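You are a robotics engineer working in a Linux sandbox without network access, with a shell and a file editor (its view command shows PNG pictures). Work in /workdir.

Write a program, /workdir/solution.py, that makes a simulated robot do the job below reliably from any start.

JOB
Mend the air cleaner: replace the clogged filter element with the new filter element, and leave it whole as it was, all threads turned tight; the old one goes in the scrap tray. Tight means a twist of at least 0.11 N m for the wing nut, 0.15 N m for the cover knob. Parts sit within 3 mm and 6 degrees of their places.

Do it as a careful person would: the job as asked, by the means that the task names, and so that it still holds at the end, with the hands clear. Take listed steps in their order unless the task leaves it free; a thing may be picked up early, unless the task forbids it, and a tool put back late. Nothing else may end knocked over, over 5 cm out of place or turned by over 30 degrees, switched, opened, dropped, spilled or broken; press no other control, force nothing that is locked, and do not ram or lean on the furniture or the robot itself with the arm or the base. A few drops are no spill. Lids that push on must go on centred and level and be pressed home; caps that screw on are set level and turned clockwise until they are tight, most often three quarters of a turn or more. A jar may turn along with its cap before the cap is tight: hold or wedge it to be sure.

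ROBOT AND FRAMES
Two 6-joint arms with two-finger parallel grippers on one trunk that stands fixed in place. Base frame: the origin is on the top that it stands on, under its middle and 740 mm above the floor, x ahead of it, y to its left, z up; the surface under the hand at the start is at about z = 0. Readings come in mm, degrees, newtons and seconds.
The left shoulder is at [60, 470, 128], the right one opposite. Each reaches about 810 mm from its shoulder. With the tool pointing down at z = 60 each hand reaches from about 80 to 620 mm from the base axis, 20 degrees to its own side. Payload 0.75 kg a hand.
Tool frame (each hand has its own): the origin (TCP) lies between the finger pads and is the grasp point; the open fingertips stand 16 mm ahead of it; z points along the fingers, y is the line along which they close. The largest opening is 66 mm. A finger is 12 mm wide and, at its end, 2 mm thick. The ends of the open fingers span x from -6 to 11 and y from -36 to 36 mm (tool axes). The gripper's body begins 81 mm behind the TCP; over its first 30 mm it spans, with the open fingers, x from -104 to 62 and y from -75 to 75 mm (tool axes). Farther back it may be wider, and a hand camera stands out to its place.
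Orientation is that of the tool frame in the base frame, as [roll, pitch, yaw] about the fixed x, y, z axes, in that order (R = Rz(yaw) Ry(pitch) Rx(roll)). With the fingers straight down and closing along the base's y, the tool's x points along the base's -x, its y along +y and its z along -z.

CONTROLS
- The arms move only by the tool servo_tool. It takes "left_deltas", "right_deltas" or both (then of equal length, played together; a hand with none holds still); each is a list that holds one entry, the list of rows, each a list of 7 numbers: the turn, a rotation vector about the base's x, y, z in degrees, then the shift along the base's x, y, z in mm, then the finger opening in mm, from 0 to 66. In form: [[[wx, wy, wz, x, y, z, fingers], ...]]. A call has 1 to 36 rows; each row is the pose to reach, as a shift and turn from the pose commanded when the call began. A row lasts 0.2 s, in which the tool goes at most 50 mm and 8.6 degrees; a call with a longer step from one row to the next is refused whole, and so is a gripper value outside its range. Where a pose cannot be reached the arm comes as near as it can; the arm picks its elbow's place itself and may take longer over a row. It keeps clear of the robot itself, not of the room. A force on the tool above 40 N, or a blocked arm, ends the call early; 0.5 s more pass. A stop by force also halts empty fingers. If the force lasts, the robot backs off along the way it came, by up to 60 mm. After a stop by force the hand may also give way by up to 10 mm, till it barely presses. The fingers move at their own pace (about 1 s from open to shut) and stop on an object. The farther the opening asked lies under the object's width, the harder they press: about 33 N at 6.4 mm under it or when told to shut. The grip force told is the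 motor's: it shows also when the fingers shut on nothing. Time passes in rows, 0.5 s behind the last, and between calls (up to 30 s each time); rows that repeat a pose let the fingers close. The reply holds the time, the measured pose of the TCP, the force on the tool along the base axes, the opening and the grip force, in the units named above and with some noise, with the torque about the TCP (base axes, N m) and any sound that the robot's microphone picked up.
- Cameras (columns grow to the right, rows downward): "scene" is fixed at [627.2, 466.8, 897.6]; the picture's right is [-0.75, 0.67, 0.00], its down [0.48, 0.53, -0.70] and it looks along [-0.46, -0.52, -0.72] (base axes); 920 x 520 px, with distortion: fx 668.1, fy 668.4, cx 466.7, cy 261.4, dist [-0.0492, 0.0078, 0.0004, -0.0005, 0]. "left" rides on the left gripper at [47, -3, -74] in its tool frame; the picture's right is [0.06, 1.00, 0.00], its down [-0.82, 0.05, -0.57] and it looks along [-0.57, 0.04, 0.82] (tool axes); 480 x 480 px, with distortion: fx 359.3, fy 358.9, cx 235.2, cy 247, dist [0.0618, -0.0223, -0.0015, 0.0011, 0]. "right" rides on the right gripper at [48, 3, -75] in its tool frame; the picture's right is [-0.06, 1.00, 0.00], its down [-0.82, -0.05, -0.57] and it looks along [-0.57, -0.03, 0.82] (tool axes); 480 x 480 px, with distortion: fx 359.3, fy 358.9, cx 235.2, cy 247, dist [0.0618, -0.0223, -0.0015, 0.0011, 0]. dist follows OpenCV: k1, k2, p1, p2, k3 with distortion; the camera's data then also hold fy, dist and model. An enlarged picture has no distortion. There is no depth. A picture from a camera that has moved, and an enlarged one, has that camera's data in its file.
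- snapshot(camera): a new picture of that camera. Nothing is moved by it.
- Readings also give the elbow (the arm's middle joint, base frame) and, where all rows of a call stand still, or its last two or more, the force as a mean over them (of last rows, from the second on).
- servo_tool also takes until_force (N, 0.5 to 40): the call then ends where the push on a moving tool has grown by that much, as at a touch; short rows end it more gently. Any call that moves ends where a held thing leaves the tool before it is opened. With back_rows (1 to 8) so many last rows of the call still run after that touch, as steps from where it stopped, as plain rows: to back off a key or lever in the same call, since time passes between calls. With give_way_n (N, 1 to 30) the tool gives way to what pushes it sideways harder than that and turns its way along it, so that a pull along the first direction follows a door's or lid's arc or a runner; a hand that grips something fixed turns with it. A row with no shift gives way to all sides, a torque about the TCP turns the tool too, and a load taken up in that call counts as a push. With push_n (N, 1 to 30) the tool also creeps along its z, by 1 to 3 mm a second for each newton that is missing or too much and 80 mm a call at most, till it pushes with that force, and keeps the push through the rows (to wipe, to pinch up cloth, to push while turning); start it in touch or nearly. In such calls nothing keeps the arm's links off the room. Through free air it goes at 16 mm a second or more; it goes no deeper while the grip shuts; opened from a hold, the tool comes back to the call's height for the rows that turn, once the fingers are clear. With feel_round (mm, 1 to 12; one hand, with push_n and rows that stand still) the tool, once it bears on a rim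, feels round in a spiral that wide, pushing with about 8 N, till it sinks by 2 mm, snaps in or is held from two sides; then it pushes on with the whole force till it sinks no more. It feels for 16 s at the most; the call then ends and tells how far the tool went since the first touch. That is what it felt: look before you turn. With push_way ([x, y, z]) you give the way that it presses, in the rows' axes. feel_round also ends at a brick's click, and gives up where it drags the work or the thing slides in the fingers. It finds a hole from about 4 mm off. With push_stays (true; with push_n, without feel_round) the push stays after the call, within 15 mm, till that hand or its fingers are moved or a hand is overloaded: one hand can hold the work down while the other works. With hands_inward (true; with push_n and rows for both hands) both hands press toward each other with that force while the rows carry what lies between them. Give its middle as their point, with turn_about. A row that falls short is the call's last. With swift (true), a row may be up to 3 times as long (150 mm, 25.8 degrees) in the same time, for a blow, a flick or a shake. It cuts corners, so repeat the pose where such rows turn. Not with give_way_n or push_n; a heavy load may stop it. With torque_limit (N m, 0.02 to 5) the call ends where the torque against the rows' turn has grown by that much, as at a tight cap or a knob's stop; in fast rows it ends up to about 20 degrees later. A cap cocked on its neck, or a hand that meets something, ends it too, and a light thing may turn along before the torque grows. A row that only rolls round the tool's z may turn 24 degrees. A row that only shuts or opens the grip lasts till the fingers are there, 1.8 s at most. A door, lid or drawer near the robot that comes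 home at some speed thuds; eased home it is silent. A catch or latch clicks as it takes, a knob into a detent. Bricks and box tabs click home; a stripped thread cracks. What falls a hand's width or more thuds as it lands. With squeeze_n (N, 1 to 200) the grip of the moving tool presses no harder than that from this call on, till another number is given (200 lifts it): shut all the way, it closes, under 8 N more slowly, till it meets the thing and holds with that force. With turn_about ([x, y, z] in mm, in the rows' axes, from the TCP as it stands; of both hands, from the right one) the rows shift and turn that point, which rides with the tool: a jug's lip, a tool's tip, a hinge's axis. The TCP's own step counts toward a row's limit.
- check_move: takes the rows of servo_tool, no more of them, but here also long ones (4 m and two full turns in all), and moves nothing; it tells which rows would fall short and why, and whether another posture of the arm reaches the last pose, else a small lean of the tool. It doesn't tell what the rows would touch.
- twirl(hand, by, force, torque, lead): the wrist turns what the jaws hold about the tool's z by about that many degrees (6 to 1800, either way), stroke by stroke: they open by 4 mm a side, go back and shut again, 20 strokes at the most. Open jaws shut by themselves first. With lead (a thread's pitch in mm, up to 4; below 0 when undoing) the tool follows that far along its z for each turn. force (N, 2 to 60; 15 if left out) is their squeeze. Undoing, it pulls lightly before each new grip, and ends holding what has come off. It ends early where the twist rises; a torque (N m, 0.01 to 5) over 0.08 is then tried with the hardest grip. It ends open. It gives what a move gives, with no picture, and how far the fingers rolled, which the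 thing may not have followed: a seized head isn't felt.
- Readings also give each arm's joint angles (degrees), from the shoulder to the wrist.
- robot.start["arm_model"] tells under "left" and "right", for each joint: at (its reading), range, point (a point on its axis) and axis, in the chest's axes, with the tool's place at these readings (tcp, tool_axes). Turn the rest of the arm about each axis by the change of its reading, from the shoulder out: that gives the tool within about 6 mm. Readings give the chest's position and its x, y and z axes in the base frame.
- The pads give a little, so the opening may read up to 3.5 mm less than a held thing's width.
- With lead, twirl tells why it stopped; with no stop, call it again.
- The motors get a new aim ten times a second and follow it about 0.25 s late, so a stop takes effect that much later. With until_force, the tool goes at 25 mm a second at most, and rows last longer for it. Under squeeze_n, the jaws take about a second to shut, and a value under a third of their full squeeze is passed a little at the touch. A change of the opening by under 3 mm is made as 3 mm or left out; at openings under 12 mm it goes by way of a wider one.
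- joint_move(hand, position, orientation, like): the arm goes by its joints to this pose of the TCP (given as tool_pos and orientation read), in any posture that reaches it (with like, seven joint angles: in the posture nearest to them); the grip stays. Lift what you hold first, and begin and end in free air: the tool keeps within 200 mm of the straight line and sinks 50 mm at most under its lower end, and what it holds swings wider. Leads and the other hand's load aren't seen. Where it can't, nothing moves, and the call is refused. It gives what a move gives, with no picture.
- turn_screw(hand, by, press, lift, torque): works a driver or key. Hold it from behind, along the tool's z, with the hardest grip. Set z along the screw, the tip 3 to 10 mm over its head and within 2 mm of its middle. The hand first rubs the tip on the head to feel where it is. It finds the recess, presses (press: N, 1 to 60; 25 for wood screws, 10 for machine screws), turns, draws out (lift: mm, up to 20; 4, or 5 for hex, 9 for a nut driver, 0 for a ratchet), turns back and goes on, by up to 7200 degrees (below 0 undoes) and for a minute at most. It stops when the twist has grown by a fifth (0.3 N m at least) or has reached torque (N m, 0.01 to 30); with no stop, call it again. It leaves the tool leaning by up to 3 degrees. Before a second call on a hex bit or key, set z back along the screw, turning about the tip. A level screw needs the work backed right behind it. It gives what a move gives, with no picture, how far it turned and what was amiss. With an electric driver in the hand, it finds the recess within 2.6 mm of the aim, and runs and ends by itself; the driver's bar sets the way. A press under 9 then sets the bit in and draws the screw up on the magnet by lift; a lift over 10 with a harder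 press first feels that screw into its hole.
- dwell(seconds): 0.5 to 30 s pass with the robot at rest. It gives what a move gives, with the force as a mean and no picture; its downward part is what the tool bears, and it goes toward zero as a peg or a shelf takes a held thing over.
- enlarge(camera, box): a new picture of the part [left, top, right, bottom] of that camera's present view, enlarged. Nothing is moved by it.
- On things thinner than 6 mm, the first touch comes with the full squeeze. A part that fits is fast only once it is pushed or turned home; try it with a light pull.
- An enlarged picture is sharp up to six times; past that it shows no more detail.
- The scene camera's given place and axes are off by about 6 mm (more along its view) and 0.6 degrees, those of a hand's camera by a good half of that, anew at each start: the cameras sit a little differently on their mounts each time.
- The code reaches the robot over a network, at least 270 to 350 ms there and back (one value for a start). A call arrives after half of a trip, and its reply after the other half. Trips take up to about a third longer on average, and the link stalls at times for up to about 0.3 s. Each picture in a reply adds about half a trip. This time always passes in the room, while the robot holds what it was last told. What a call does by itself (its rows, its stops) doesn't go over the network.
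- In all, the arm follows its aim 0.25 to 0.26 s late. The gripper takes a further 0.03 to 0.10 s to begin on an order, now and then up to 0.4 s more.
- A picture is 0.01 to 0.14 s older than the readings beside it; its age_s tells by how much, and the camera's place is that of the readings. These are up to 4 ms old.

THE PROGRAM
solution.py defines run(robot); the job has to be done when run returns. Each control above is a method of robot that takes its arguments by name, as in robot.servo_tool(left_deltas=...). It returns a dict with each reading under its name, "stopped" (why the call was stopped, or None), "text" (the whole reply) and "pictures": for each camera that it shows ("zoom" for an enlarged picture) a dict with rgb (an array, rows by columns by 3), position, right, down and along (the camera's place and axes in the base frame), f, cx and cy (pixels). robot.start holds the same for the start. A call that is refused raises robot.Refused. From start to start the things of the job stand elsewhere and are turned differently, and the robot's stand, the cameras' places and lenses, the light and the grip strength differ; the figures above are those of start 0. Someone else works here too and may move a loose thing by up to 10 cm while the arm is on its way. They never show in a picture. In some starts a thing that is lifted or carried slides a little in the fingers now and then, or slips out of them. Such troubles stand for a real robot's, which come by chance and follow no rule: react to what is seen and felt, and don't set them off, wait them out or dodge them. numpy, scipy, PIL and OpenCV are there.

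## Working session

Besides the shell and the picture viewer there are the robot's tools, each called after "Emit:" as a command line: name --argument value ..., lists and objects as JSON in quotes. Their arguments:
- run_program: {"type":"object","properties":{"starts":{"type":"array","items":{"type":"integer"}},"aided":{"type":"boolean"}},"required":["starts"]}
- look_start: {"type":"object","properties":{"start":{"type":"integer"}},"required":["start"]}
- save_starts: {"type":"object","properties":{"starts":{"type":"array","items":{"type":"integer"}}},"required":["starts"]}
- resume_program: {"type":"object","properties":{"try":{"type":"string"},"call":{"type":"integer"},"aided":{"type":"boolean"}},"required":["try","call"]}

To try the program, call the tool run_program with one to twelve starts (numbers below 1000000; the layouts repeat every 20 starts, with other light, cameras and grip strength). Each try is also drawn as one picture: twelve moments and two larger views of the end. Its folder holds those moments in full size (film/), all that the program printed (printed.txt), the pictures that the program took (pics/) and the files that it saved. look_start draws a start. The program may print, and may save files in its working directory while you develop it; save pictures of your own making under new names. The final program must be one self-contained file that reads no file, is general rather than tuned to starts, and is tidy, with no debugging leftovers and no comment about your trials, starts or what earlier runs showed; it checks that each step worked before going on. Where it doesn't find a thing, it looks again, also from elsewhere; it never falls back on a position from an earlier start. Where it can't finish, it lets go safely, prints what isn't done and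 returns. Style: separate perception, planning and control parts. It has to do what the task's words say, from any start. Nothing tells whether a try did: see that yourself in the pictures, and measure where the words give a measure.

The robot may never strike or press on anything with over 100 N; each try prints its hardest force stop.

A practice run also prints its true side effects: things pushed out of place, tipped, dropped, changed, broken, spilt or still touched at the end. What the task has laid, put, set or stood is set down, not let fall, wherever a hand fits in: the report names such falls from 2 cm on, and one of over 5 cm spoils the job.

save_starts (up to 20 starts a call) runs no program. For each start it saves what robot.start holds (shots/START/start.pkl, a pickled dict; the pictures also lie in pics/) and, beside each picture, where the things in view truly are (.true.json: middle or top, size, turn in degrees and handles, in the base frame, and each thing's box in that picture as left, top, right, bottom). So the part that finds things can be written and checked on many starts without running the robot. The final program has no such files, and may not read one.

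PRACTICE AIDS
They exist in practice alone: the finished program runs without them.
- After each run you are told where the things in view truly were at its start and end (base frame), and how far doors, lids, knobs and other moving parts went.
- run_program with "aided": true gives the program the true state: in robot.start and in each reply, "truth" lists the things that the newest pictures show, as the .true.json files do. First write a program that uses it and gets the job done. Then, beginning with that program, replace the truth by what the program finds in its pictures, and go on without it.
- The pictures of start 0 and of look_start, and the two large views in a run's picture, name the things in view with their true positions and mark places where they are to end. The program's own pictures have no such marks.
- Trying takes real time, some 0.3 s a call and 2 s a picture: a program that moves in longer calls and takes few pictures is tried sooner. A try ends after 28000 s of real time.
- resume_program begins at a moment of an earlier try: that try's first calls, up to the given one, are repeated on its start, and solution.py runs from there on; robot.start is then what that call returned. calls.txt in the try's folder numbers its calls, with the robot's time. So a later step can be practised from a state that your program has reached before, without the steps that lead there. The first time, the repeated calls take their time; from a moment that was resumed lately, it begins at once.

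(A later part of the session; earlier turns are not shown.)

Emit:
run_program --starts '[4,0,6,2]' --aided true

```text
start 4: the program ran to its end; ended at 1526 s after 1029 calls; force stops 0; side effects: none; picture: runs/027_start4/film.png
truly, at the start (base frame, mm): new filter element middle [121.0, 232.0, 23.0], turned 24.0 degrees; air cleaner cover middle [180.0, 20.0, 68.0], turned -90.0 degrees; cover knob middle [180.0, 20.0, 121.0], turned -90.0 degrees; scrap top [300.0, -250.0, 4.0], turned -90.0 degrees; scrap tray middle [300.0, -250.0, 15.0], turned -90.0 degrees; leaflet middle [571.0, -17.0, 133.0], turned -96.0 degrees
truly, at the end (base frame, mm): air cleaner cover middle [180.0, 21.0, 68.0], turned -90.0 degrees; cover knob middle [180.0, 20.0, 121.0], turned -91.0 degrees; clogged filter element middle [300.0, -248.0, 27.0], turned -90.0 degrees; scrap top [300.0, -250.0, 4.0], turned -90.0 degrees; scrap tray middle [300.0, -250.0, 15.0], turned -90.0 degrees

start 0: the program ran to its end; ended at 850 s after 620 calls; force stops 0; side effects: none; picture: runs/027_start0/film.png
truly, at the start (base frame, mm): new filter element middle [122.0, -273.0, 23.0], turned 36.0 degrees; air cleaner cover middle [170.0, -70.0, 68.0], turned 90.0 degrees; cover knob middle [170.0, -70.0, 121.0], turned 90.0 degrees; scrap top [50.0, 200.0, 4.0], turned 90.0 degrees
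truly, at the end (base frame, mm): new filter element middle [170.0, -69.0, 49.0], turned 90.0 degrees; foam sleeve middle [169.0, -70.0, 43.0], turned 89.0 degrees; sealing washer middle [170.0, -69.0, 76.0], turned 61.0 degrees; wide washer middle [359.0, -81.0, 2.0], turned 101.0 degrees; air cleaner cover middle [259.0, -283.0, 42.0], turned 90.0 degrees; wing nut middle [49.0, -173.0, 9.0], turned 89.0 degrees; cover knob middle [289.0, -135.0, 11.0], turned -110.0 degrees; clogged filter element middle [290.0, 8.0, 23.0], turned 90.0 degrees; scrap top [50.0, 200.0, 4.0], turned 90.0 degrees; scrap tray middle [50.0, 200.0, 15.0], turned 90.0 degrees

start 6: the program ran to its end; ended at 1038 s after 763 calls; force stops 0; side effects: ac washer is still touched; picture: runs/027_start6/film.png
truly, at the start (base frame, mm): new filter element middle [338.0, 220.0, 23.0], turned 36.0 degrees; air cleaner cover middle [230.0, 70.0, 68.0], turned -90.0 degrees; cover knob middle [230.0, 70.0, 121.0], turned -90.0 degrees; scrap top [350.0, -200.0, 4.0], turned -90.0 degrees; scrap tray middle [350.0, -200.0, 15.0], turned -90.0 degrees; leaflet middle [522.0, 189.0, 133.0], turned -90.0 degrees
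truly, at the end (base frame, mm): new filter element middle [230.0, 70.0, 49.0], turned 91.0 degrees; foam sleeve middle [230.0, 70.0, 43.0], turned -89.0 degrees; sealing washer middle [231.0, 69.0, 76.0], turned -77.0 degrees; wide washer middle [224.0, 65.0, 97.0], turned -171.0 degrees; air cleaner cover middle [59.0, 193.0, 42.0], turned -91.0 degrees; wing nut middle [161.0, 229.0, 9.0], turned -89.0 degrees; cover knob middle [232.0, 230.0, 11.0], turned 112.0 degrees; clogged filter element middle [349.0, -13.0, 23.0], turned -90.0 degrees; scrap top [350.0, -200.0, 4.0], turned -90.0 degrees; scrap tray middle [350.0, -200.0, 15.0], turned -90.0 degrees; leaflet middle [522.0, 189.0, 133.0], turned -90.0 degrees

start 2: the program ran to its end; ended at 1161 s after 867 calls; force stops 0; side effects: none; picture: runs/027_start2/film.png
truly, at the start (base frame, mm): new filter element middle [55.0, -270.0, 23.0], turned -132.0 degrees; air cleaner cover middle [120.0, -120.0, 68.0], turned 90.0 degrees; cover knob middle [120.0, -120.0, 121.0], turned 90.0 degrees; scrap top [0.0, 150.0, 4.0], turned 90.0 degrees
truly, at the end (base frame, mm): new filter element middle [121.0, -119.0, 49.0], turned -90.0 degrees; foam sleeve middle [120.0, -120.0, 43.0], turned 90.0 degrees; sealing washer middle [121.0, -119.0, 76.0], turned 90.0 degrees; wide washer middle [120.0, -121.0, 82.0], turned 84.0 degrees; air cleaner cover middle [351.0, -215.0, 42.0], turned 90.0 degrees; wing nut middle [120.0, -120.0, 93.0], turned 68.0 degrees; cover knob middle [160.0, -282.0, 11.0], turned -114.0 degrees; clogged filter element middle [150.0, 61.0, 23.0], turned 90.0 degrees; scrap top [0.0, 150.0, 4.0], turned 90.0 degrees; scrap tray middle [0.0,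 150.0, 15.0], turned 90.0 degrees
```

```bash
cd /workdir; for r in runs/027*; do echo == $r; grep -E '!!!|DONE|FAILED' $r/dev.txt; done; for r in runs/027_start{0,6,2}; do echo == $r; tail -22 $r/dev.txt | cut -c1-220; done
```

```text
== runs/027_start0
!!! TROUBLE play<play<_free_step<rise the wide washer left the fingers
!!! TROUBLE recover<attempt<mend no recovery
FAILED no recovery
== runs/027_start2
!!! TROUBLE see_on_bench<pick<install<attempt the cover is not where it was
!!! TROUBLE recover<attempt<mend no recovery
FAILED no recovery
== runs/027_start4
DONE
== runs/027_start6
!!! TROUBLE slide_on<install<attempt<mend the wide washer does not go on
!!! TROUBLE recover<attempt<mend no recovery
FAILED no recovery
== runs/027_start0
601 t827 r relax<release<install [169.9 -74.2 88.2] h90 tl1.9 lag [-0.8 -0. -0.6] F [2 4 0] Tz -0.03 w 27.4  
602 t828 r grip<release<install [170.2 -74.3 88.2] h90 tl1.9 lag [-0.7 -0.1 -0.6] F [1 5 1] Tz 0.02 w 44.4  
603 t830 r _free_step<rise<install [170.9 -73.5 123.3] h90 tl1.8 lag [-1.6 -0.3 -0.3] F [ 1 2 -5] Tz -0.07 w 44.4  
SEE sealing washer see_on_stud<install c0.90 s1.00 v0.80 [169.4 -75.7 71.9] moved [ 0.1 -0.2 -0.1 0. -0. 0.6] ERR [ 0.1 -1.2 -0.1] yaw 0.0 tilt 0.0/0
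605 t834 r travel<fly<approach [361.3 -89.4 74. ] h90 tl0.3 lag [-0.3 0.4 -0.9] F [1 1 3] Tz 0.03 w 58.3  
606 t835 r _free_step<hover<approach [360. -89.1 67.3] h90 tl0.3 lag [-0.1 0.3 -0.9] F [1 2 4] Tz 0.06 w 58.3  
607 t836 r _free_step<hover<approach [359.4 -88. 61.9] h90 tl0.2 lag [-0.1 0.3 -1.1] F [0 0 4] Tz 0.04 w 58.3  
608 t837 r _free_step<hover<approach [360. -87.2 52.7] h90 tl0.1 lag [-0.1 0.1 -0.5] F [0 2 4] Tz 0.04 w 58.3  
SEE wide washer see_on_bench<pick c0.54 s0.70 v1.00 [360.2 -88. -0.6] moved [ 0.1 -0.3 0.1 0.1 0. 1.4] ERR [-0.1 -2. -0.6] yaw 0.0 tilt 0.1/0
610 t838 r glide<pick<install [359.4 -87.6 44.9] h90 tl0.1 lag [-0.1 0.3 -0.9] F [-1 1 5] Tz 0.01 w 58.3  
611 t839 r glide<pick<install [360.6 -89. 36.9] h90 tl0.1 lag [ 0. 0.1 -0.8] F [1 1 4] Tz 0.0 w 58.3  
612 t840 r glide<pick<install [360. -89.1 28.8] h90 tl0.1 lag [ 0.2 -0.1 -0.7] F [1 1 4] Tz 0.0 w 58.3  
613 t841 r glide<pick<install [360.8 -88.1 19.4] h90 tl0.1 lag [-0.1 0. -0.7] F [ 1 -1 3] Tz 0.01 w 58.3  
614 t842 r glide<pick<install [359.5 -87.3 17.1] h90 tl0.3 lag [-0.2 0.3 -1.1] F [ 0 -1 3] Tz 0.0 w 58.3  
615 t843 r glide<pick<install [359.4 -87.4 15.5] h90 tl0.2 lag [-0. 0.2 -1. ] F [0 1 7] Tz 0.06 w 58.3  
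616 t844 r glide<pick<install [359.5 -87.4 15.4] h90 tl0.3 lag [ 0.2 0.1 -0.9] F [ 3 5 11] Tz 0.03 w 58.6  
617 t846 r relax<pick<install [359.5 -87.4 15.5] h90 tl0.3 lag [-0.8 -0.2 -0.5] F [ 0 1 -1] Tz -0.05 w 58.3  
SEE wide washer see_on_bench<pick c0.72 s0.88 v1.00 [360.2 -89.4 1. ] moved [ 0. -1.4 1.5 0.1 0.1 -1.5] ERR [-0.1 -3.5 1. ] yaw 0.0 tilt 0.3/0
619 t847 r grip<grasp<pick [359.7 -87.3 15.6] h90 tl0.2 lag [-0.8 -0.2 -0.4] F [-1 -1 0] Tz -0.03 w 33.4  
!!! TROUBLE play<play<_free_step<rise the wide washer left the fingers
!!! TROUBLE recover<attempt<mend no recovery
FAILED no recovery
== runs/027_start6
745 t1018 l glide<slide_on<install [226.2 68. 111.3] h-90 tl2.5 lag [ 0.4 1.1 -0.2] F [ 1 -13 10] Tz -0.01 w 33.0  
746 t1019 l glide<slide_on<install [225.4 67.8 117.9] h-90 tl1.9 lag [-1.3 -0.4 -0.8] F [ 1 -2 -6] Tz -0.02 w 33.0  
747 t1020 l glide<slide_on<install [225.7 68.1 118.6] h-89 tl1.9 lag [ 0.2 -1. -0.2] F [-3 7 -4] Tz -0.03 w 33.0  
748 t1022 l glide<slide_on<install [226.3 67.4 118.4] h-89 tl2.0 lag [ 0.3 -0.3 -1.1] F [-2 4 2] Tz 0.05 w 33.0  
749 t1022 l glide<slide_on<install [224.7 65.7 114.7] h-90 tl2.1 lag [ 0.3 -0. -0.7] F [-1 1 3] Tz 0.03 w 33.0  
750 t1024 l glide<slide_on<install [224. 68. 111.] h-90 tl1.6 lag [ 0.5 -0. -0.8] F [ 1 -5 11] Tz 0.01 w 33.0  
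751 t1025 l glide<slide_on<install [224.7 67.8 117. ] h-90 tl1.2 lag [-0.1 -0.6 -0.5] F [-2 2 -2] Tz 0.04 w 33.0  
752 t1026 l glide<slide_on<install [226.4 67.7 119.3] h-90 tl1.3 lag [ 0.2 -0.9 -0.2] F [-4 8 -3] Tz -0.03 w 33.0  
753 t1027 l glide<slide_on<install [230. 67.3 118.2] h-89 tl1.5 lag [ 0.2 -0.3 -0.9] F [-1 4 2] Tz 0.07 w 33.0  
754 t1028 l glide<slide_on<install [231.5 67.7 115.4] h-89 tl1.8 lag [ 0.5 -0.4 -0.4] F [-1 -1 4] Tz 0.02 w 33.0  
755 t1029 l glide<slide_on<install [230.1 67.6 111. ] h-89 tl1.6 lag [ 0.5 -0.2 -0.1] F [ 0 -1 6] Tz -0.04 w 33.0  
756 t1030 l glide<slide_on<install [230.4 66.8 111.2] h-90 tl1.3 lag [ 0.5 -0.3 -0.8] F [-1 0 2] Tz -0.02 w 33.0  
757 t1031 l glide<slide_on<install [230.8 66.3 111.2] h-90 tl1.5 lag [ 0.8 0.4 -0.6] F [-2 2 11] Tz 0.05 w 33.0  
758 t1032 l glide<slide_on<install [225.9 67.8 118.8] h-89 tl1.6 lag [-1.5 -0.4 -0.3] F [ 2 -6 -6] Tz -0.05 w 33.0  
759 t1033 l glide<slide_on<install [225.1 68.2 118.6] h-90 tl2.2 lag [-1.1 0.6 -0.7] F [ 5 -16 1] Tz 0.02 w 33.0  
760 t1034 l glide<slide_on<install [224.1 68.2 115.7] h-90 tl2.5 lag [-0.1 0.5 -0.3] F [ 2 -12 4] Tz 0.03 w 33.0  
761 t1035 l glide<slide_on<install [223.9 68.4 113.5] h-90 tl2.7 lag [ 0.4 0.6 -0.2] F [ 0 -7 5] Tz -0.02 w 33.0  
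762 t1036 l glide<slide_on<install [223.3 68.4 111.4] h-90 tl2.8 lag [ 0.4 0.6 -0.1] F [-1 -9 5] Tz -0.04 w 33.0  
763 t1038 l glide<slide_on<install [223.2 68.4 111.1] h-90 tl2.8 lag [ 0.6 0.9 -0.3] F [ 1 -13 13] Tz -0.05 w 33.0  
!!! TROUBLE slide_on<install<attempt<mend the wide washer does not go on
!!! TROUBLE recover<attempt<mend no recovery
FAILED no recovery
== runs/027_start2
850 t1139 r glide<grasp_to_turn<screw_tight [ 121.6 -108.8 101.6] h106 tl0.4 lag [ 0.5 -0.1 -0.5] F [0 4 3] Tz 0.03 w 23.2  
851 t1140 r grip<grasp<grasp_to_turn [ 121.4 -109.1 101.1] h106 tl0.4 lag [ 0.5 -0.2 -0.4] F [2 5 6] Tz 0.03 w 15.2  
852 t1144 r roll<screw_tight<install [ 120.6 -108.3 100.8] h62 tl0.3 lag [-0. 0. -0.4] F [0 0 0] Tz -0.19 w 14.3 stopped in row 10 (right hand): the torque grew by the amount asked; the commanded pose is now the measured
853 t1145 r wind<wind_up<screw_tight [ 120.6 -108.3 100.9] h60 tl0.4 lag [-0. 0.1 -0.5] F [ 0 -2 -3] Tz 0.16 w 14.3  
854 t1146 r wind<wind_up<screw_tight [ 120.5 -108.3 100.9] h57 tl0.3 lag [-0. 0.1 -0.5] F [ 0 -2 -3] Tz 0.19 w 14.3  
855 t1147 r wind<wind_up<screw_tight [ 120.4 -108.2 100.9] h53 tl0.4 lag [-0.1 0.1 -0.5] F [0 2 0] Tz 0.29 w 14.5  
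856 t1148 r wind<wind_up<screw_tight [ 120.3 -108.1 100.9] h49 tl0.4 lag [-0.1 0.1 -0.5] F [0 2 0] Tz 0.29 w 14.5  
857 t1149 r wind<wind_up<screw_tight [ 120.2 -108.4 101. ] h45 tl0.5 lag [-0.1 0.1 -0.6] F [ 0 -2 -3] Tz 0.26 w 14.5  
858 t1150 r wind<wind_up<screw_tight [ 120.2 -108.2 101. ] h42 tl0.5 lag [-0.1 0.1 -0.6] F [1 2 0] Tz 0.36 w 14.5  
859 t1151 r relax<release<screw_tight [ 120.2 -108.2 101. ] h42 tl0.5 lag [ 0. -0.1 -0.5] F [-1 -1 -1] Tz -0.04 w 14.5  
860 t1153 r grip<release<screw_tight [ 120.6 -108.2 101. ] h43 tl0.6 lag [-0. -0. -0.6] F [ 0 -2 0] Tz -0.05 w 50.4  
861 t1154 r _free_step<rise<install [ 121.2 -107.7 135.3] h44 tl0.5 lag [-0.8 -0.4 -0.2] F [ 0 0 -6] Tz 0.01 w 50.4  
SEE wing nut see_on_stud<install c0.81 s0.94 v0.72 [ 121.1 -108.7 83.8] moved [ -0.7 -0.5 -0.2 0. 0. -21.8] ERR [-0.6 -0.5 -0.5] yaw 0.2 tilt 0.1/0
863 t1157 r travel<fly<approach [ 281.6 -171. 138.4] h90 tl0.5 lag [ 0.3 0.7 -1.1] F [1 1 4] Tz 0.0 w 66.0  
864 t1158 r _free_step<hover<approach [ 281.6 -170.6 131.5] h90 tl0.5 lag [ 0.2 0.7 -1. ] F [1 1 4] Tz 0.03 w 66.0  
865 t1159 r _free_step<hover<approach [ 280.3 -170.3 123.7] h89 tl0.4 lag [ 0.3 0.6 -0.8] F [2 1 4] Tz 0.01 w 66.0  
866 t1160 r _free_step<hover<approach [ 280. -170.4 117.6] h89 tl0.4 lag [ 0.3 0.6 -0.8] F [1 2 5] Tz -0.05 w 66.0  
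SEE cover see_on_bench<pick c-0.08 s0.00 v0.00 [ 280.7 -171.1 -0.2] moved [0. 0. 0. 0. 0. 0.] 
SEE cover find<see_on_bench c0.84 s0.76 v0.41 [ 371.6 -181.7 0.2] moved [ 32.3 5.1 0.2 -0. -0.1 -84.5] ERR [18.6 20.8 0.2] yaw -85.6 tilt 0.1/0
!!! TROUBLE see_on_bench<pick<install<attempt the cover is not where it was
!!! TROUBLE recover<attempt<mend no recovery
FAILED no recovery
```

View /workdir/runs/027_start4/film.png

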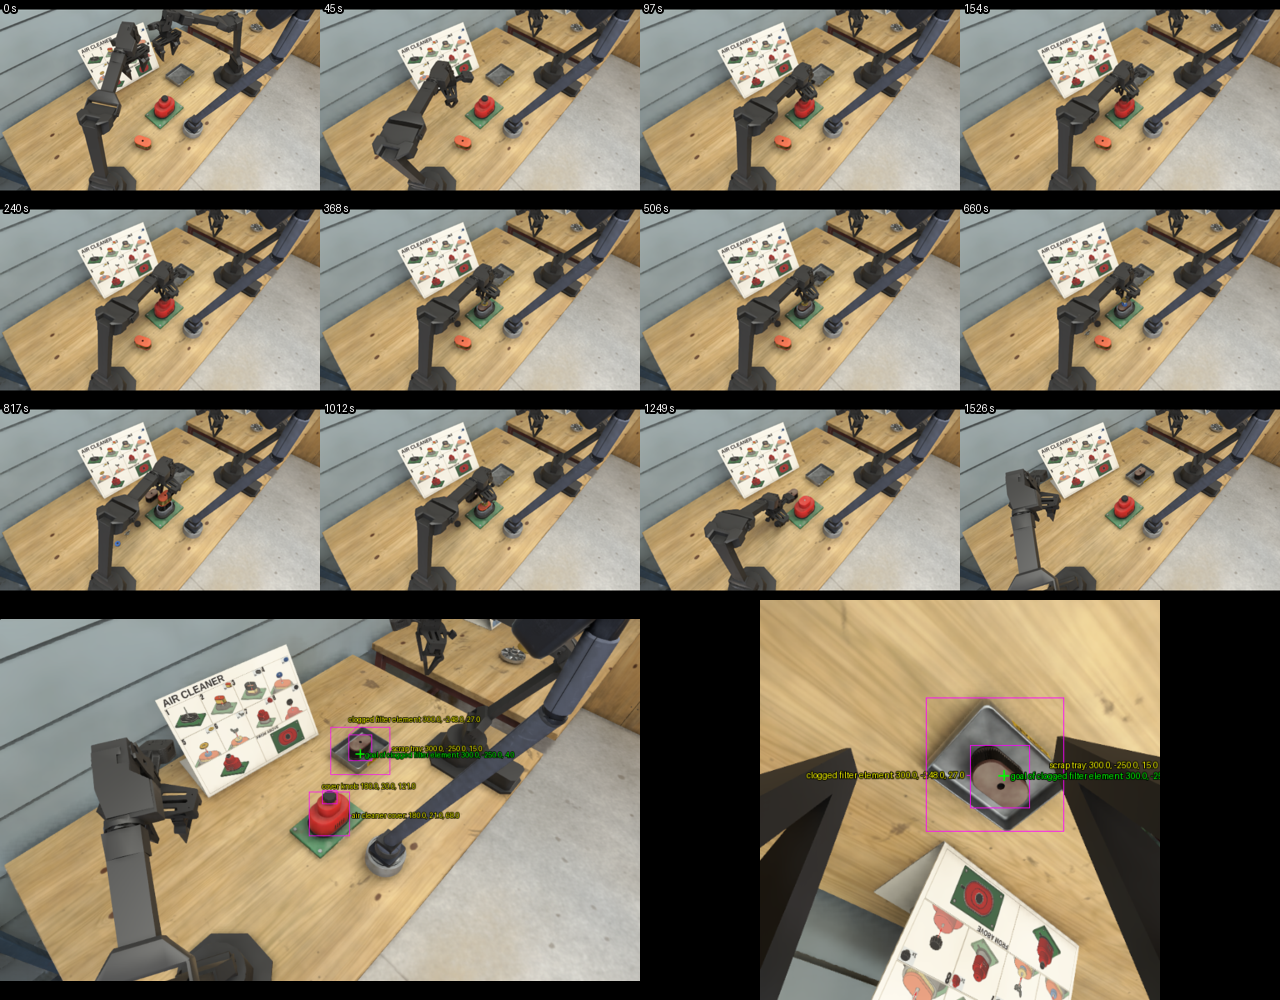

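```bash
cd /workdir && n=$(grep -n 'SEE wide washer see_on_bench<pick' runs/027_start6/dev.txt | head -1 | cut -d: -f1); sed -n "$n,$((n+42))p" runs/027_start6/dev.txt | cut -c1-200; tail -4 runs/027_start0/calls.txt | cut -c1-600
```

```text
SEE wide washer see_on_bench<pick c0.64 s0.97 v1.00 [228.5 299.4 1.3] moved [-0.1 0. 0.5 -0.1 -0. 0.6] ERR [0.6 1.4 1.3] yaw 0.0 tilt 0.2/0
654 t920 l glide<pick<install [229.9 299.4 47.8] h-89 tl0.1 lag [ 0.6 0.5 -1.4] F [0 0 5] Tz 0.07 w 57.7  
655 t921 l glide<pick<install [228.2 299.1 39.4] h-89 tl0.1 lag [ 0.6 0.5 -1.5] F [0 0 4] Tz 0.08 w 57.7  
656 t922 l glide<pick<install [228.8 299.2 31.5] h-89 tl0.2 lag [ 0.7 0.6 -1.5] F [1 0 5] Tz 0.05 w 57.7  
657 t923 l glide<pick<install [228.3 299.3 26.2] h-90 tl0.1 lag [ 0.6 0.4 -1.3] F [ 0 -1 5] Tz -0.05 w 57.7  
658 t924 l glide<pick<install [227.8 299.5 23. ] h-90 tl0.1 lag [ 0.9 0.4 -1.5] F [-1 0 4] Tz 0.09 w 57.7  
659 t925 l glide<pick<install [228.4 300.9 20.7] h-89 tl0.0 lag [ 1. 0.3 -1.7] F [ 0 -1 5] Tz 0.04 w 57.7  
660 t926 l glide<pick<install [228.3 298.5 19.4] h-89 tl0.1 lag [ 1. -0.4 -1.7] F [-3 4 2] Tz -0.07 w 57.7  
661 t927 l glide<pick<install [227.7 300.1 17.1] h-89 tl0.3 lag [ 1.3 0. -1.4] F [ 0 -1 4] Tz 0.12 w 57.7  
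662 t928 l glide<pick<install [228.6 300.8 15.2] h-89 tl0.1 lag [ 1.3 -0.6 -2. ] F [-8 9 9] Tz 0.13 w 57.2  
663 t929 l relax<pick<install [227.8 300.9 15.7] h-89 tl0.3 lag [ 0. -0. -1.5] F [ 4 -3 -6] Tz 0.07 w 57.7  
SEE wide washer see_on_bench<pick c0.67 s0.88 v1.00 [228.6 300.7 1.8] moved [ 0.1 1.3 0.5 -0.1 0. -1.3] ERR [0.7 2.7 1.8] yaw 0.0 tilt 0.4/0
665 t931 l grip<grasp<pick [228.2 300.5 16.7] h-89 tl0.1 lag [ 0.3 -0.1 -1.4] F [ 4 -3 1] Tz 0.01 w 33.8  
666 t933 l _free_step<rise<pick [229.1 299.9 58.6] h-89 tl0.6 lag [-0.4 -0.4 -0.9] F [ 1 -1 -7] Tz -0.08 w 33.8  
667 t936 l travel<fly<approach [229.1 64.5 158.8] h-89 tl0.7 lag [-0.5 0.4 -1. ] F [-4 10 -3] Tz -0.04 w 33.8  
668 t937 l _free_step<hover<approach [228.9 65.3 149.9] h-89 tl0.7 lag [-1.8 1.2 -1.6] F [ 6 -11 2] Tz 0.08 w 33.5  
669 t938 l _free_step<hover<approach [229.9 68.7 143. ] h-89 tl0.2 lag [-1.7 0.8 -1.2] F [ 5 -13 1] Tz 0.01 w 33.5  
670 t939 l _free_step<hover<approach [228.3 69.4 138.7] h-89 tl0.3 lag [-1.6 0.6 -1.2] F [ 4 -13 0] Tz -0.04 w 33.5  
SEE wide washer see_held<slide_on c0.72 s0.93 v0.97 [226.6 69.2 124. ] moved [-0.2 -0. 0.4 -1.8 0. -0.7] ERR [0.2 3.3 2. ] yaw 0.0 tilt 1.5/0
672 t941 l glide<slide_on<install [230.3 67.2 138.1] h-89 tl0.7 lag [ 0.4 -0.3 -0.5] F [0 2 2] Tz -0.02 w 33.5  
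673 t942 l glide<slide_on<install [226.9 69.1 132.7] h-89 tl0.5 lag [-0.6 0.3 -0.9] F [ 4 -10 7] Tz -0.02 w 33.8  
674 t943 l glide<slide_on<install [227.1 68.7 132.8] h-89 tl0.3 lag [ 0.7 -0.6 -0.8] F [-5 10 6] Tz 0.02 w 33.8  
675 t944 l glide<slide_on<install [229. 66.7 131. ] h-89 tl0.5 lag [ 0.4 -0.1 -0.9] F [-4 8 4] Tz 0.0 w 33.8  
676 t945 l glide<slide_on<install [229.3 67.3 128.7] h-89 tl0.6 lag [-0.1 0.8 -0.8] F [ 2 -8 8] Tz 0.09 w 33.8  
677 t946 l glide<slide_on<install [227.8 69. 138.3] h-89 tl0.6 lag [-1.5 -0. -1. ] F [ 2 -3 -6] Tz 0.01 w 33.8  
678 t947 l glide<slide_on<install [227.3 70.4 135.7] h-89 tl0.9 lag [ 0.2 0.3 -1.2] F [ 0 -1 4] Tz 0.05 w 33.8  
679 t948 l glide<slide_on<install [227.9 68.8 133.5] h-89 tl0.9 lag [ 0.3 -0.5 -0.9] F [-4 10 -1] Tz 0.05 w 33.8  
680 t949 l glide<slide_on<install [228.3 68.7 129.7] h-89 tl1.1 lag [ 0.2 0.3 -0.9] F [ 0 -1 4] Tz -0.01 w 33.8  
681 t950 l glide<slide_on<install [228.9 68.9 128.5] h-89 tl1.1 lag [ 0.4 0.5 -1. ] F [-2 8 5] Tz -0.01 w 33.8  
682 t951 l glide<slide_on<install [229. 69. 128.5] h-89 tl1.1 lag [ 0.6 0.7 -1.3] F [ 3 -3 14] Tz 0.06 w 33.8  
683 t952 l glide<slide_on<install [226.8 67.6 135.6] h-90 tl1.4 lag [-0.1 -0.4 -0.8] F [-3 8 -4] Tz -0.05 w 33.8  
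684 t954 l glide<slide_on<install [228.1 67.3 137. ] h-89 tl1.4 lag [ 0.1 -0.6 -0.6] F [-5 9 -3] Tz -0.04 w 33.8  
685 t954 l glide<slide_on<install [228.1 68.2 133.8] h-89 tl1.3 lag [ 0.3 0.1 -0.8] F [ 1 -1 4] Tz -0.01 w 33.8  
686 t956 l glide<slide_on<install [228.3 67.2 130.4] h-89 tl1.5 lag [ 0. -0.4 -1.2] F [-4 9 -1] Tz -0.01 w 33.8  
687 t957 l glide<slide_on<install [229.3 66.3 127.2] h-90 tl1.2 lag [ 0.3 0.2 -0.5] F [ 2 -3 6] Tz 0.03 w 33.8  
688 t958 l glide<slide_on<install [229.6 66.2 126. ] h-89 tl1.2 lag [ 0.3 0.6 -0.8] F [ 3 -8 11] Tz 0.01 w 33.8  
689 t959 l glide<slide_on<install [228.4 68.8 132.4] h-89 tl1.1 lag [-1.4 -0.7 -0.2] F [ 2 -6 -6] Tz 0.0 w 33.8  
690 t960 l glide<slide_on<install [228.7 69.2 135.4] h-90 tl1.1 lag [ 0.1 -0.4 -0.5] F [-4 8 -3] Tz -0.06 w 33.8  
691 t961 l glide<slide_on<install [229.6 69.1 131.7] h-89 tl0.9 lag [ 0.1 0.3 -0.5] F [ 0 -2 3] Tz 0.03 w 33.8  
692 t962 l glide<slide_on<install [229.1 69.2 129.2] h-90 tl1.0 lag [ 0.1 0.5 -0.8] F [ 1 -2 5] Tz -0.01 w 33.8  
693 t963 l glide<slide_on<install [228.9 69. 126.9] h-89 tl1.2 lag [ 0. 0.7 -1.1] F [ 0 -1 7] Tz 0.02 w 33.8  
694 t964 l glide<slide_on<install [229.9 69.1 126.8] h-89 tl1.0 lag [ 0.3 0.8 -1.1] F [ 2 -7 15] Tz 0.05 w 33.8  
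695 t965 l glide<slide_on<install [225.8 68.2 134.2] h-90 tl1.2 lag [-1.5 -0.4 -0.6] F [ 1 -3 -6] Tz -0.02 w 33.8  
617 845.5 s servo_tool
618 845.8 s snapshot
619 847.4 s servo_tool
620 849.7 s servo_tool
```

```bash
cd /workdir && grep -h 'SEE' runs/027_start{4,0,6,2}/dev.txt | grep -v -e calibrate -e find -e 'grasp_to_turn' | awk '{$1="";print}' | sed -e 's/moved \[[^]]*\]//' -e 's/ v[01]\.[0-9]* \[[^]]*\]//' | sort -s -k1,3 | cut -c1-130
```

```text
 clogged filter element see_on_stud<grasp_on_stud c0.78 s0.94  ERR [-1.1 1.7 -0.7] yaw -0.9 tilt 0.2/0
 clogged filter element see_held<set_down c0.75 s0.97  ERR [-1.7 0.6 -2.1] yaw -0.2 tilt 1.0/0
 clogged filter element see_on_bench<set_down c0.77 s1.00  ERR [-0.4 0.3 -1.6] yaw -0.1 tilt 0.1/0
 clogged filter element see_on_bench<pick c0.66 s0.96  ERR [ 0.1 -3.1 -4.6] yaw -0.2 tilt 0.0/0
 clogged filter element see_on_bench<pick c0.70 s0.90  ERR [ 0.4 -3.5 -5.4] yaw -0.2 tilt 0.4/0
 clogged filter element see_held<set_down c0.63 s0.95  ERR [ 2.4 -1.6 -2. ] yaw -0.0 tilt 0.9/1
 clogged filter element see_on_bench<set_down c0.66 s0.94  ERR [ 2.8 -1.9 -1. ] yaw 0.3 tilt 0.0/0
 clogged filter element see_on_stud<grasp_on_stud c0.81 s0.94  ERR [ 0.1 -1.7 -0.6] yaw -0.2 tilt 0.3/0
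 clogged filter element see_held<set_down c0.83 s0.98  ERR [-0.2 -1.2 -1.5] yaw -0.3 tilt 2.6/2
 clogged filter element see_on_bench<set_down c0.79 s0.89  ERR [ 0.6 -1.4 -0.7] yaw 0.2 tilt 0.0/0
 clogged filter element see_on_stud<grasp_on_stud c0.86 s0.94  ERR [ 0.3 1.5 -1.3] yaw -0.0 tilt 0.5/0
 clogged filter element see_held<set_down c0.80 s0.88  ERR [ 0.8 0.5 -1.3] yaw -0.1 tilt 1.2/1
 clogged filter element see_on_bench<set_down c0.86 s0.86  ERR [ 1.1 0.4 -0.6] yaw 0.1 tilt 0.0/0
 clogged filter element see_on_stud<grasp_on_stud c0.83 s0.95  ERR [-0.4 -0.6 -1. ] yaw -0.2 tilt 0.1/0
 clogged filter element see_held<set_down c0.78 s0.92  ERR [-0.9 -1.1 -1.7] yaw -0.0 tilt 0.7/0
 clogged filter element see_on_bench<set_down c0.78 s0.85  ERR [-0.5 -1.5 -1. ] yaw 0.0 tilt 0.0/0
 cover knob see_held<set_down c0.92 s0.96  ERR [-1.7 1.6 0.8] yaw -0.4 tilt 0.4/0
 cover knob see_held<set_down c0.97 s0.98  ERR [ 0.3 -1.2 0.8] yaw 0.1 tilt 0.4/0
 cover knob see_held<set_down c0.97 s0.95  ERR [0.1 1. 1. ] yaw -0.3 tilt 0.8/0
 cover knob see_held<set_down c0.97 s0.97  ERR [-0.7 0.9 -0.6] yaw 0.2 tilt 0.5/0
 cover knob see_held<slide_on c0.97 s0.92  ERR [-0.7 -0.9 0.9] yaw -0.5 tilt 0.8/0
 cover knob see_on_bench<pick c0.68 s0.83  ERR [-1.6 1.1 -0.1] yaw 0.4 tilt 0.0/0
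 cover knob see_on_bench<pick c0.62 s0.61  ERR [-2.3 1.4 0.4] yaw -0.2 tilt 0.0/0
 cover knob see_on_bench<set_down c0.69 s0.83  ERR [-1.4 0.9 -0.2] yaw 0.5 tilt 0.0/0
 cover knob see_on_bench<set_down c0.90 s0.97  ERR [ 0.2 -0.5 0.3] yaw -0.2 tilt 0.0/0
 cover knob see_on_bench<set_down c0.90 s0.94  ERR [0.1 0.4 0.1] yaw 0.2 tilt 0.0/0
 cover knob see_on_bench<set_down c0.93 s0.99  ERR [-0.6 0.6 -0.6] yaw 0.6 tilt 0.0/0
 cover knob see_on_stud<install c0.95 s0.99  ERR [-0.4 0.2 -1. ] yaw -0.3 tilt 0.0/0
 cover see_held<set_down c0.96 s0.79  ERR [-1.4 1.1 -1.3] yaw 0.5 tilt 0.7/0
 cover see_held<set_down c0.97 s0.91  ERR [-0.1 -1. 0. ] yaw 0.1 tilt 0.0/0
 cover see_held<set_down c0.97 s0.85  ERR [ 0.4 0.3 -0.8] yaw 1.1 tilt 0.5/0
 cover see_held<set_down c0.98 s0.94  ERR [-0.5 -0.2 -1.5] yaw -0.1 tilt 1.0/0
 cover see_held<slide_on c0.97 s0.88  ERR [-1. -0.3 -0.6] yaw 0.6 tilt 0.4/0
 cover see_on_bench<pick c-0.08 s0.00 
 cover see_on_bench<pick c0.97 s0.85  ERR [-1.9 1. -1.3] yaw 0.2 tilt 0.1/0
 cover see_on_bench<pick c0.98 s1.00  ERR [-1.5 2. -1. ] yaw -0.7 tilt 0.1/0
 cover see_on_bench<set_down c0.98 s1.00  ERR [-1.3 2.3 -1. ] yaw -0.7 tilt 0.1/0
 cover see_on_bench<set_down c0.98 s0.99  ERR [ 0.7 -1.4 0.2] yaw -0.3 tilt 0.0/0
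 cover see_on_bench<set_down c0.98 s1.00  ERR [ 0.2 1.3 -0.6] yaw -0.0 tilt 0.0/0
 cover see_on_bench<set_down c0.98 s1.00  ERR [-0.3 -2.3 -0.2] yaw -0.0 tilt 0.0/0
 cover see_on_stud<grasp_on_stud c0.98 s0.96  ERR [-0.7 1.3 0.6] yaw -0.2 tilt 0.2/0
 cover see_on_stud<grasp_on_stud c0.98 s1.00  ERR [ 0.2 -1.5 0.3] yaw -0.2 tilt 0.1/0
 cover see_on_stud<grasp_on_stud c0.98 s0.88  ERR [0.2 1.6 0.7] yaw 0.0 tilt 0.5/0
 cover see_on_stud<grasp_on_stud c0.98 s0.95  ERR [-0.4 -0.6 0.2] yaw -0.0 tilt 0.1/0
 cover see_on_stud<install c0.98 s0.97  ERR [-0.3 0.7 1. ] yaw -0.6 tilt 0.8/0
 foam sleeve see_sleeve<install c0.80 s0.85  ERR [-0.4 0.4 -0.8] yaw -0.1 tilt 0.2/0
 foam sleeve see_sleeve<install c0.83 s0.88  ERR [ 0. -0.9 -1. ] yaw -0.2 tilt 0.1/0
 foam sleeve see_sleeve<install c0.78 s0.92  ERR [ 0.3 1. -0.8] yaw -0.2 tilt 0.2/0
 foam sleeve see_sleeve<install c0.79 s0.80  ERR [-0.5 0.6 -0.9] yaw -0.1 tilt 0.1/0
 new filter element see_on_bench<pick c0.97 s1.00  ERR [-0.3 0.7 -0.9] yaw -0.6 tilt 0.0/0
 new filter element see_on_bench<pick c0.96 s1.00  ERR [-0.7 0.9 -1.3] yaw -0.6 tilt 0.3/0
 new filter element see_held<slide_on c0.96 s0.95  ERR [-1. 0.9 -1.1] yaw -0.1 tilt 0.3/0
 new filter element see_on_stud<install c0.98 s1.00  ERR [-0.1 1.1 -1.4] yaw -0.2 tilt 0.3/0
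 new filter element see_on_bench<pick c0.97 s0.98  ERR [-0.2 -0.2 -1.2] yaw 0.2 tilt 0.1/0
 new filter element see_on_bench<pick c0.96 s0.96  ERR [-0.4 -0.2 -1.5] yaw 0.1 tilt 0.2/0
 new filter element see_held<slide_on c0.96 s0.88  ERR [ 0.3 -1.2 -1.5] yaw 0.1 tilt 0.6/0
 new filter element see_on_stud<install c0.98 s1.00  ERR [-0.4 -1.2 -1.7] yaw -0.4 tilt 0.3/0
 new filter element see_on_bench<pick c0.97 s1.00  ERR [ 1.6 0.1 -0.4] yaw 0.3 tilt 0.1/0
 new filter element see_on_bench<pick c0.97 s0.93  ERR [ 1.9 0.3 -0.8] yaw 0.4 tilt 0.2/0
 new filter element see_held<slide_on c0.97 s0.91  ERR [ 0.6 1.4 -2. ] yaw -0.1 tilt 0.8/0
 new filter element see_on_stud<install c0.98 s1.00  ERR [-0.3 0.8 -1.6] yaw 0.2 tilt 0.1/0
 new filter element see_on_bench<pick c0.97 s0.95  ERR [-1.9 1.1 -1.1] yaw 0.4 tilt 0.1/0
 new filter element see_on_bench<pick c0.96 s1.00  ERR [-2.5 1.6 -2. ] yaw 0.5 tilt 0.2/0
 new filter element see_held<slide_on c0.95 s0.90  ERR [-0.6 -0.7 -1.4] yaw -0.2 tilt 0.9/0
 new filter element see_on_stud<install c0.98 s1.00  ERR [-0.6 -0.5 -1.5] yaw -0.1 tilt 0.3/0
 sealing washer see_held<set_down c0.89 s1.00  ERR [-2.3 2.4 -0.9] yaw 0.0 tilt 0.9/1
 sealing washer see_held<set_down c0.87 s1.00  ERR [ 0.1 -1.6 -0.4] yaw 0.0 tilt 0.9/0
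 sealing washer see_held<set_down c0.90 s1.00  ERR [0.4 1.2 1. ] yaw 0.0 tilt 0.9/0
 sealing washer see_held<set_down c0.89 s1.00  ERR [ 0.7 -1.4 -3.1] yaw 0.0 tilt 0.5/0
 sealing washer see_held<slide_on c0.87 s1.00  ERR [-1.1 1.1 -0.8] yaw 0.0 tilt 1.6/0
 sealing washer see_held<slide_on c0.88 s1.00  ERR [-0.2 -0.7 -0.6] yaw 0.0 tilt 1.9/0
 sealing washer see_held<slide_on c0.86 s1.00  ERR [-0.4 0.8 -0.7] yaw 0.0 tilt 1.8/0
 sealing washer see_held<slide_on c0.89 s1.00  ERR [-0.7 -0.3 -1.7] yaw 0.0 tilt 1.9/0
 sealing washer see_on_bench<pick c0.89 s1.00  ERR [-2.5 1.7 -0.9] yaw 0.0 tilt 0.0/0
 sealing washer see_on_bench<pick c0.91 s1.00  ERR [-3. 2.1 -0.4] yaw 0.0 tilt 0.1/0
 sealing washer see_on_bench<pick c0.86 s1.00  ERR [ 0.7 -0.6 -0.7] yaw 0.0 tilt 0.0/0
 sealing washer see_on_bench<pick c0.89 s0.99  ERR [ 1. -1. -0.5] yaw 0.0 tilt 0.1/0
 sealing washer see_on_bench<pick c0.88 s1.00  ERR [0.2 1. 0.7] yaw 0.0 tilt 0.1/0
 sealing washer see_on_bench<pick c0.90 s0.97  ERR [0.5 1.9 0.8] yaw 0.0 tilt 0.1/0
 sealing washer see_on_bench<pick c0.87 s1.00  ERR [-0.8 -1. -3.3] yaw 0.0 tilt 0.0/0
 sealing washer see_on_bench<pick c0.91 s1.00  ERR [-0.1 -0.6 -2.8] yaw 0.0 tilt 0.1/0
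 sealing washer see_on_bench<set_down c0.88 s1.00  ERR [-2.2 1.6 -0.8] yaw 0.0 tilt 0.0/0
 sealing washer see_on_bench<set_down c0.82 s1.00  ERR [ 0.4 -0.5 -0.9] yaw 0.0 tilt 0.0/0
 sealing washer see_on_bench<set_down c0.88 s1.00  ERR [0.2 0.8 0.2] yaw 0.0 tilt 0.0/0
 sealing washer see_on_bench<set_down c0.78 s1.00  ERR [-0.2 -1. -2.4] yaw 0.0 tilt 0.0/0
 sealing washer see_on_stud<grasp_on_stud c0.92 s0.99  ERR [-1.5 1.2 0.6] yaw 0.0 tilt 0.0/0
 sealing washer see_on_stud<grasp_on_stud c0.89 s0.98  ERR [ 0.4 -1.2 -0.1] yaw 0.0 tilt 0.0/0
 sealing washer see_on_stud<grasp_on_stud c0.89 s1.00  ERR [0.2 1.3 0.2] yaw 0.0 tilt 0.0/0
 sealing washer see_on_stud<grasp_on_stud c0.93 s1.00  ERR [ 0.1 -0.6 0.3] yaw 0.0 tilt 0.1/0
 sealing washer see_on_stud<install c0.93 s1.00  ERR [-1.1 1.3 0.3] yaw 0.0 tilt 0.0/0
 sealing washer see_on_stud<install c0.90 s1.00  ERR [ 0.1 -1.2 -0.1] yaw 0.0 tilt 0.0/0
 sealing washer see_on_stud<install c0.89 s1.00  ERR [ 0.1 0.8 -0. ] yaw 0.0 tilt 0.0/0
 sealing washer see_on_stud<install c0.94 s1.00  ERR [-0.7 0. 0.2] yaw 0.0 tilt 0.0/0
 wide washer see_held<set_down c0.71 s0.85  ERR [-2.4 3.4 -0.1] yaw 0.0 tilt 1.3/0
 wide washer see_held<set_down c0.74 s0.93  ERR [-0.1 -2.8 1.4] yaw 0.0 tilt 2.1/1
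 wide washer see_held<set_down c0.64 s0.75  ERR [1. 3.3 1.7] yaw 0.0 tilt 0.8/0
 wide washer see_held<set_down c0.64 s0.87  ERR [-0.4 -2.6 1.3] yaw 0.0 tilt 0.7/1
 wide washer see_held<slide_on c0.72 s0.88  ERR [-0.5 3.2 2.5] yaw 0.0 tilt 0.6/1
 wide washer see_held<slide_on c0.72 s0.93  ERR [0.2 3.3 2. ] yaw 0.0 tilt 1.5/0
 wide washer see_held<slide_on c0.58 s0.73  ERR [-0.5 -2.6 2. ] yaw 0.0 tilt 1.2/0
 wide washer see_on_bench<pick c0.62 s0.82  ERR [-2.4 2. -1.4] yaw 0.0 tilt 0.1/0
 wide washer see_on_bench<pick c0.67 s0.78  ERR [-3. 3.1 0. ] yaw 0.0 tilt 0.2/0
 wide washer see_on_bench<pick c0.54 s0.70  ERR [-0.1 -2. -0.6] yaw 0.0 tilt 0.1/0
 wide washer see_on_bench<pick c0.72 s0.88  ERR [-0.1 -3.5 1. ] yaw 0.0 tilt 0.3/0
 wide washer see_on_bench<pick c0.64 s0.97  ERR [0.6 1.4 1.3] yaw 0.0 tilt 0.2/0
 wide washer see_on_bench<pick c0.67 s0.88  ERR [0.7 2.7 1.8] yaw 0.0 tilt 0.4/0
 wide washer see_on_bench<pick c0.60 s0.88  ERR [-0.8 -1.2 -0.4] yaw 0.0 tilt 0.1/0
 wide washer see_on_bench<pick c0.69 s0.94  ERR [-1.3 -1.9 0.8] yaw 0.0 tilt 0.3/0
 wide washer see_on_bench<set_down c0.64 s0.91  ERR [-2.4 2.1 -1.1] yaw 0.0 tilt 0.1/0
 wide washer see_on_bench<set_down c0.57 s0.76  ERR [-0.2 -1.7 -0.6] yaw 0.0 tilt 0.1/0
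 wide washer see_on_bench<set_down c0.65 s0.94  ERR [0.7 1.3 0.8] yaw 0.0 tilt 0.1/0
 wide washer see_on_bench<set_down c0.59 s0.82  ERR [-0.5 -1.3 0.1] yaw 0.0 tilt 0.1/0
 wide washer see_on_stud<grasp_on_stud c0.68 s0.99  ERR [-0.8 2.1 1.9] yaw 0.0 tilt 0.2/0
 wide washer see_on_stud<grasp_on_stud c0.68 s1.00  ERR [-0.1 -2.5 1.5] yaw 0.0 tilt 0.3/0
 wide washer see_on_stud<grasp_on_stud c0.72 s1.00  ERR [0.4 2.7 2.3] yaw 0.0 tilt 0.2/0
 wide washer see_on_stud<grasp_on_stud c0.61 s0.86  ERR [-0.4 -1.7 2.2] yaw 0.0 tilt 0.1/0
 wide washer see_on_stud<install c0.72 s1.00  ERR [-0.5 2. 1.6] yaw 0.0 tilt 0.3/0
 wide washer see_on_stud<install c0.58 s0.87  ERR [-0.2 -1.4 1.9] yaw 0.0 tilt 0.1/0
 wing nut see_held<set_down c0.88 s0.79  ERR [-1.9 3. 1. ] yaw -0.2 tilt 0.7/2
 wing nut see_held<set_down c0.85 s0.92  ERR [ 0.4 -2.1 1.2] yaw 0.2 tilt 0.2/0
 wing nut see_held<set_down c0.87 s0.81  ERR [0.2 2.3 0.7] yaw 0.1 tilt 0.2/0
 wing nut see_held<set_down c0.87 s0.84  ERR [ 0.1 -0.7 -1.3] yaw -0.1 tilt 0.6/0
 wing nut see_held<slide_on c0.86 s0.95  ERR [-0.4 -1.1 0.7] yaw 0.3 tilt 0.4/0
 wing nut see_held<slide_on c0.80 s0.85  ERR [ 0.2 -1.4 1.2] yaw 0.7 tilt 0.5/0
 wing nut see_on_bench<pick c0.76 s0.95  ERR [-2.4 2. -0.2] yaw -0.1 tilt 0.1/0
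 wing nut see_on_bench<pick c0.82 s0.91  ERR [-2.9 2.5 0.5] yaw -0.0 tilt 0.2/0
 wing nut see_on_bench<pick c0.74 s0.92  ERR [-0. -0.9 -1. ] yaw 0.2 tilt 0.2/0
 wing nut see_on_bench<pick c0.79 s0.85  ERR [ 0. -0.5 -1.3] yaw 0.6 tilt 0.1/0
 wing nut see_on_bench<set_down c0.77 s0.96  ERR [-2.4 2.2 -0.3] yaw -0.3 tilt 0.1/0
 wing nut see_on_bench<set_down c0.79 s1.00  ERR [ 0.6 -0.8 -0.1] yaw 0.2 tilt 0.1/0
 wing nut see_on_bench<set_down c0.81 s0.98  ERR [ 0.3 1.6 -0.3] yaw -0.1 tilt 0.0/0
 wing nut see_on_bench<set_down c0.71 s0.87  ERR [ 0.2 -0.7 -0.9] yaw 0.3 tilt 0.1/0
 wing nut see_on_stud<install c0.80 s0.82  ERR [-1.4 0.5 0.5] yaw 0.3 tilt 0.1/0
 wing nut see_on_stud<install c0.81 s0.94  ERR [-0.6 -0.5 -0.5] yaw 0.2 tilt 0.1/0
```

```bash
cd /workdir && ls runs/027_start6/film | tail -5; grep frame runs/027_start6/dev.txt; n=$(grep -n '^695 ' runs/027_start6/dev.txt | head -1 | cut -d: -f1); sed -n "$((n+1)),$((n+30))p" runs/027_start6/dev.txt | cut -c1-200; python dev/t_see.py 027 "wide washer" "" 18 | cut -c1-100 | head -0
```

```text
07_478s.png
08_621s.png
09_765s.png
10_895s.png
11_1038s.png
frame [-0.89 -3.46 0. 0. 0. 0.61]
696 t966 l glide<slide_on<install [226.8 68.9 130.3] h-89 tl1.1 lag [ 0.2 0. -0.6] F [ 1 -1 4] Tz -0.02 w 33.8  
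697 t967 l glide<slide_on<install [227.5 68.4 127.6] h-89 tl1.3 lag [ 0.2 0. -0.9] F [0 2 3] Tz 0.0 w 33.8  
698 t968 l glide<slide_on<install [227.7 67.5 126.9] h-89 tl1.1 lag [ 0.4 0.5 -0.9] F [0 0 6] Tz 0.05 w 33.8  
699 t969 l glide<slide_on<install [228.1 67. 126.3] h-89 tl1.0 lag [ 0.4 0.8 -0.9] F [ 4 -6 11] Tz 0.08 w 33.8  
700 t970 l glide<slide_on<install [230.4 67.7 132.7] h-89 tl1.3 lag [-1.1 -0.4 -0.6] F [ 1 0 -6] Tz 0.02 w 33.8  
701 t972 l glide<slide_on<install [229.4 66.8 134.3] h-89 tl1.2 lag [-0. -0.5 -0.3] F [-2 10 -2] Tz -0.06 w 33.8  
702 t973 l glide<slide_on<install [230.5 67. 131.1] h-89 tl1.1 lag [ 0. 0.5 -0.9] F [ 0 -1 4] Tz 0.02 w 33.8  
703 t974 l glide<slide_on<install [229.9 68.3 127. ] h-89 tl1.2 lag [ 0.2 0.1 -0.6] F [-1 0 2] Tz 0.06 w 33.8  
704 t975 l glide<slide_on<install [230.1 65.2 124.3] h-89 tl1.2 lag [-0.2 0.1 -1. ] F [-1 2 2] Tz 0.05 w 33.8  
705 t976 l glide<slide_on<install [229.5 66. 122.6] h-90 tl0.8 lag [-1. 0.2 -0.1] F [ 7 -16 1] Tz 0.03 w 33.5  
706 t977 l glide<slide_on<install [228.7 67.1 120.6] h-90 tl0.7 lag [ 0.5 0.3 -0.4] F [-3 2 5] Tz -0.03 w 33.3  
707 t978 l glide<slide_on<install [228.6 67. 120.5] h-90 tl0.7 lag [ 0.8 0.1 -0.5] F [-3 2 8] Tz 0.01 w 33.3  
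708 t979 l glide<slide_on<install [228.5 66.6 114.9] h-89 tl1.1 lag [ 0.4 0.2 -0.4] F [ 0 -4 6] Tz 0.02 w 33.3  
709 t980 l glide<slide_on<install [228.3 66.5 111.4] h-90 tl1.2 lag [ 0.5 0.2 -0.3] F [-1 -3 4] Tz 0.01 w 33.3  
710 t981 l glide<slide_on<install [228.3 66.5 111.3] h-90 tl1.2 lag [ 0.8 0.5 -0.7] F [-2 -4 10] Tz -0.05 w 33.3  
711 t982 l glide<slide_on<install [226.9 66.9 120.1] h-90 tl1.1 lag [-1.7 0.3 -0.8] F [ 0 -7 -6] Tz -0.06 w 33.3  
712 t983 l glide<slide_on<install [226.3 67.5 120. ] h-90 tl0.4 lag [-1.1 0.6 -0.8] F [ 6 -16 0] Tz -0.03 w 33.3  
713 t984 l glide<slide_on<install [226.1 67.6 119.6] h-90 tl0.6 lag [-0.3 0.5 -0.3] F [ 4 -15 6] Tz -0.02 w 33.3  
714 t985 l glide<slide_on<install [225.7 67.2 117.5] h-89 tl0.7 lag [ 0.2 0.8 -0.3] F [ 1 -10 3] Tz 0.01 w 33.3  
715 t986 l glide<slide_on<install [225. 67.2 116.7] h-90 tl0.6 lag [ 0.1 1.2 -0.6] F [ 1 -13 6] Tz -0.06 w 33.0  
716 t987 l glide<slide_on<install [224.6 67.3 113.4] h-90 tl0.8 lag [ 0.5 0.9 -0. ] F [-1 -6 5] Tz -0.05 w 33.0  
717 t988 l glide<slide_on<install [224.4 67.4 111.4] h-90 tl0.8 lag [ 0.5 1.2 -0.2] F [ 0 -16 13] Tz -0.01 w 33.0  
718 t990 l glide<slide_on<install [228.1 66.8 119.8] h-89 tl0.4 lag [-0.1 -0.1 -0.9] F [-3 9 -2] Tz 0.0 w 33.0  
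719 t991 l glide<slide_on<install [227. 66.1 116.9] h-89 tl0.4 lag [ 0. 0.5 -1. ] F [1 0 4] Tz 0.08 w 33.0  
720 t992 l glide<slide_on<install [226.2 67.2 112.3] h-89 tl0.3 lag [ 0.2 -0. -0.6] F [ 0 -3 3] Tz 0.05 w 33.0  
721 t993 l glide<slide_on<install [228.5 65.1 111.5] h-89 tl0.2 lag [-0. 0.1 -1.2] F [-4 8 -1] Tz 0.05 w 33.0  
722 t994 l glide<slide_on<install [229.3 64.7 111.4] h-89 tl0.6 lag [ 0.2 0.8 -0.7] F [ 4 -9 11] Tz 0.05 w 33.0  
723 t995 l glide<slide_on<install [228.4 67.1 119.2] h-90 tl0.4 lag [-1.4 -0.4 -0.6] F [ 1 -6 -6] Tz -0.05 w 33.0  
724 t996 l glide<slide_on<install [228.5 67.6 114.7] h-90 tl0.9 lag [ 0.3 -0.1 0. ] F [ 3 -8 2] Tz 0.01 w 33.0  
725 t997 l glide<slide_on<install [228.3 67.6 113.4] h-90 tl0.9 lag [ 0.4 0.2 -0.4] F [-1 -6 5] Tz -0.04 w 33.0  
```

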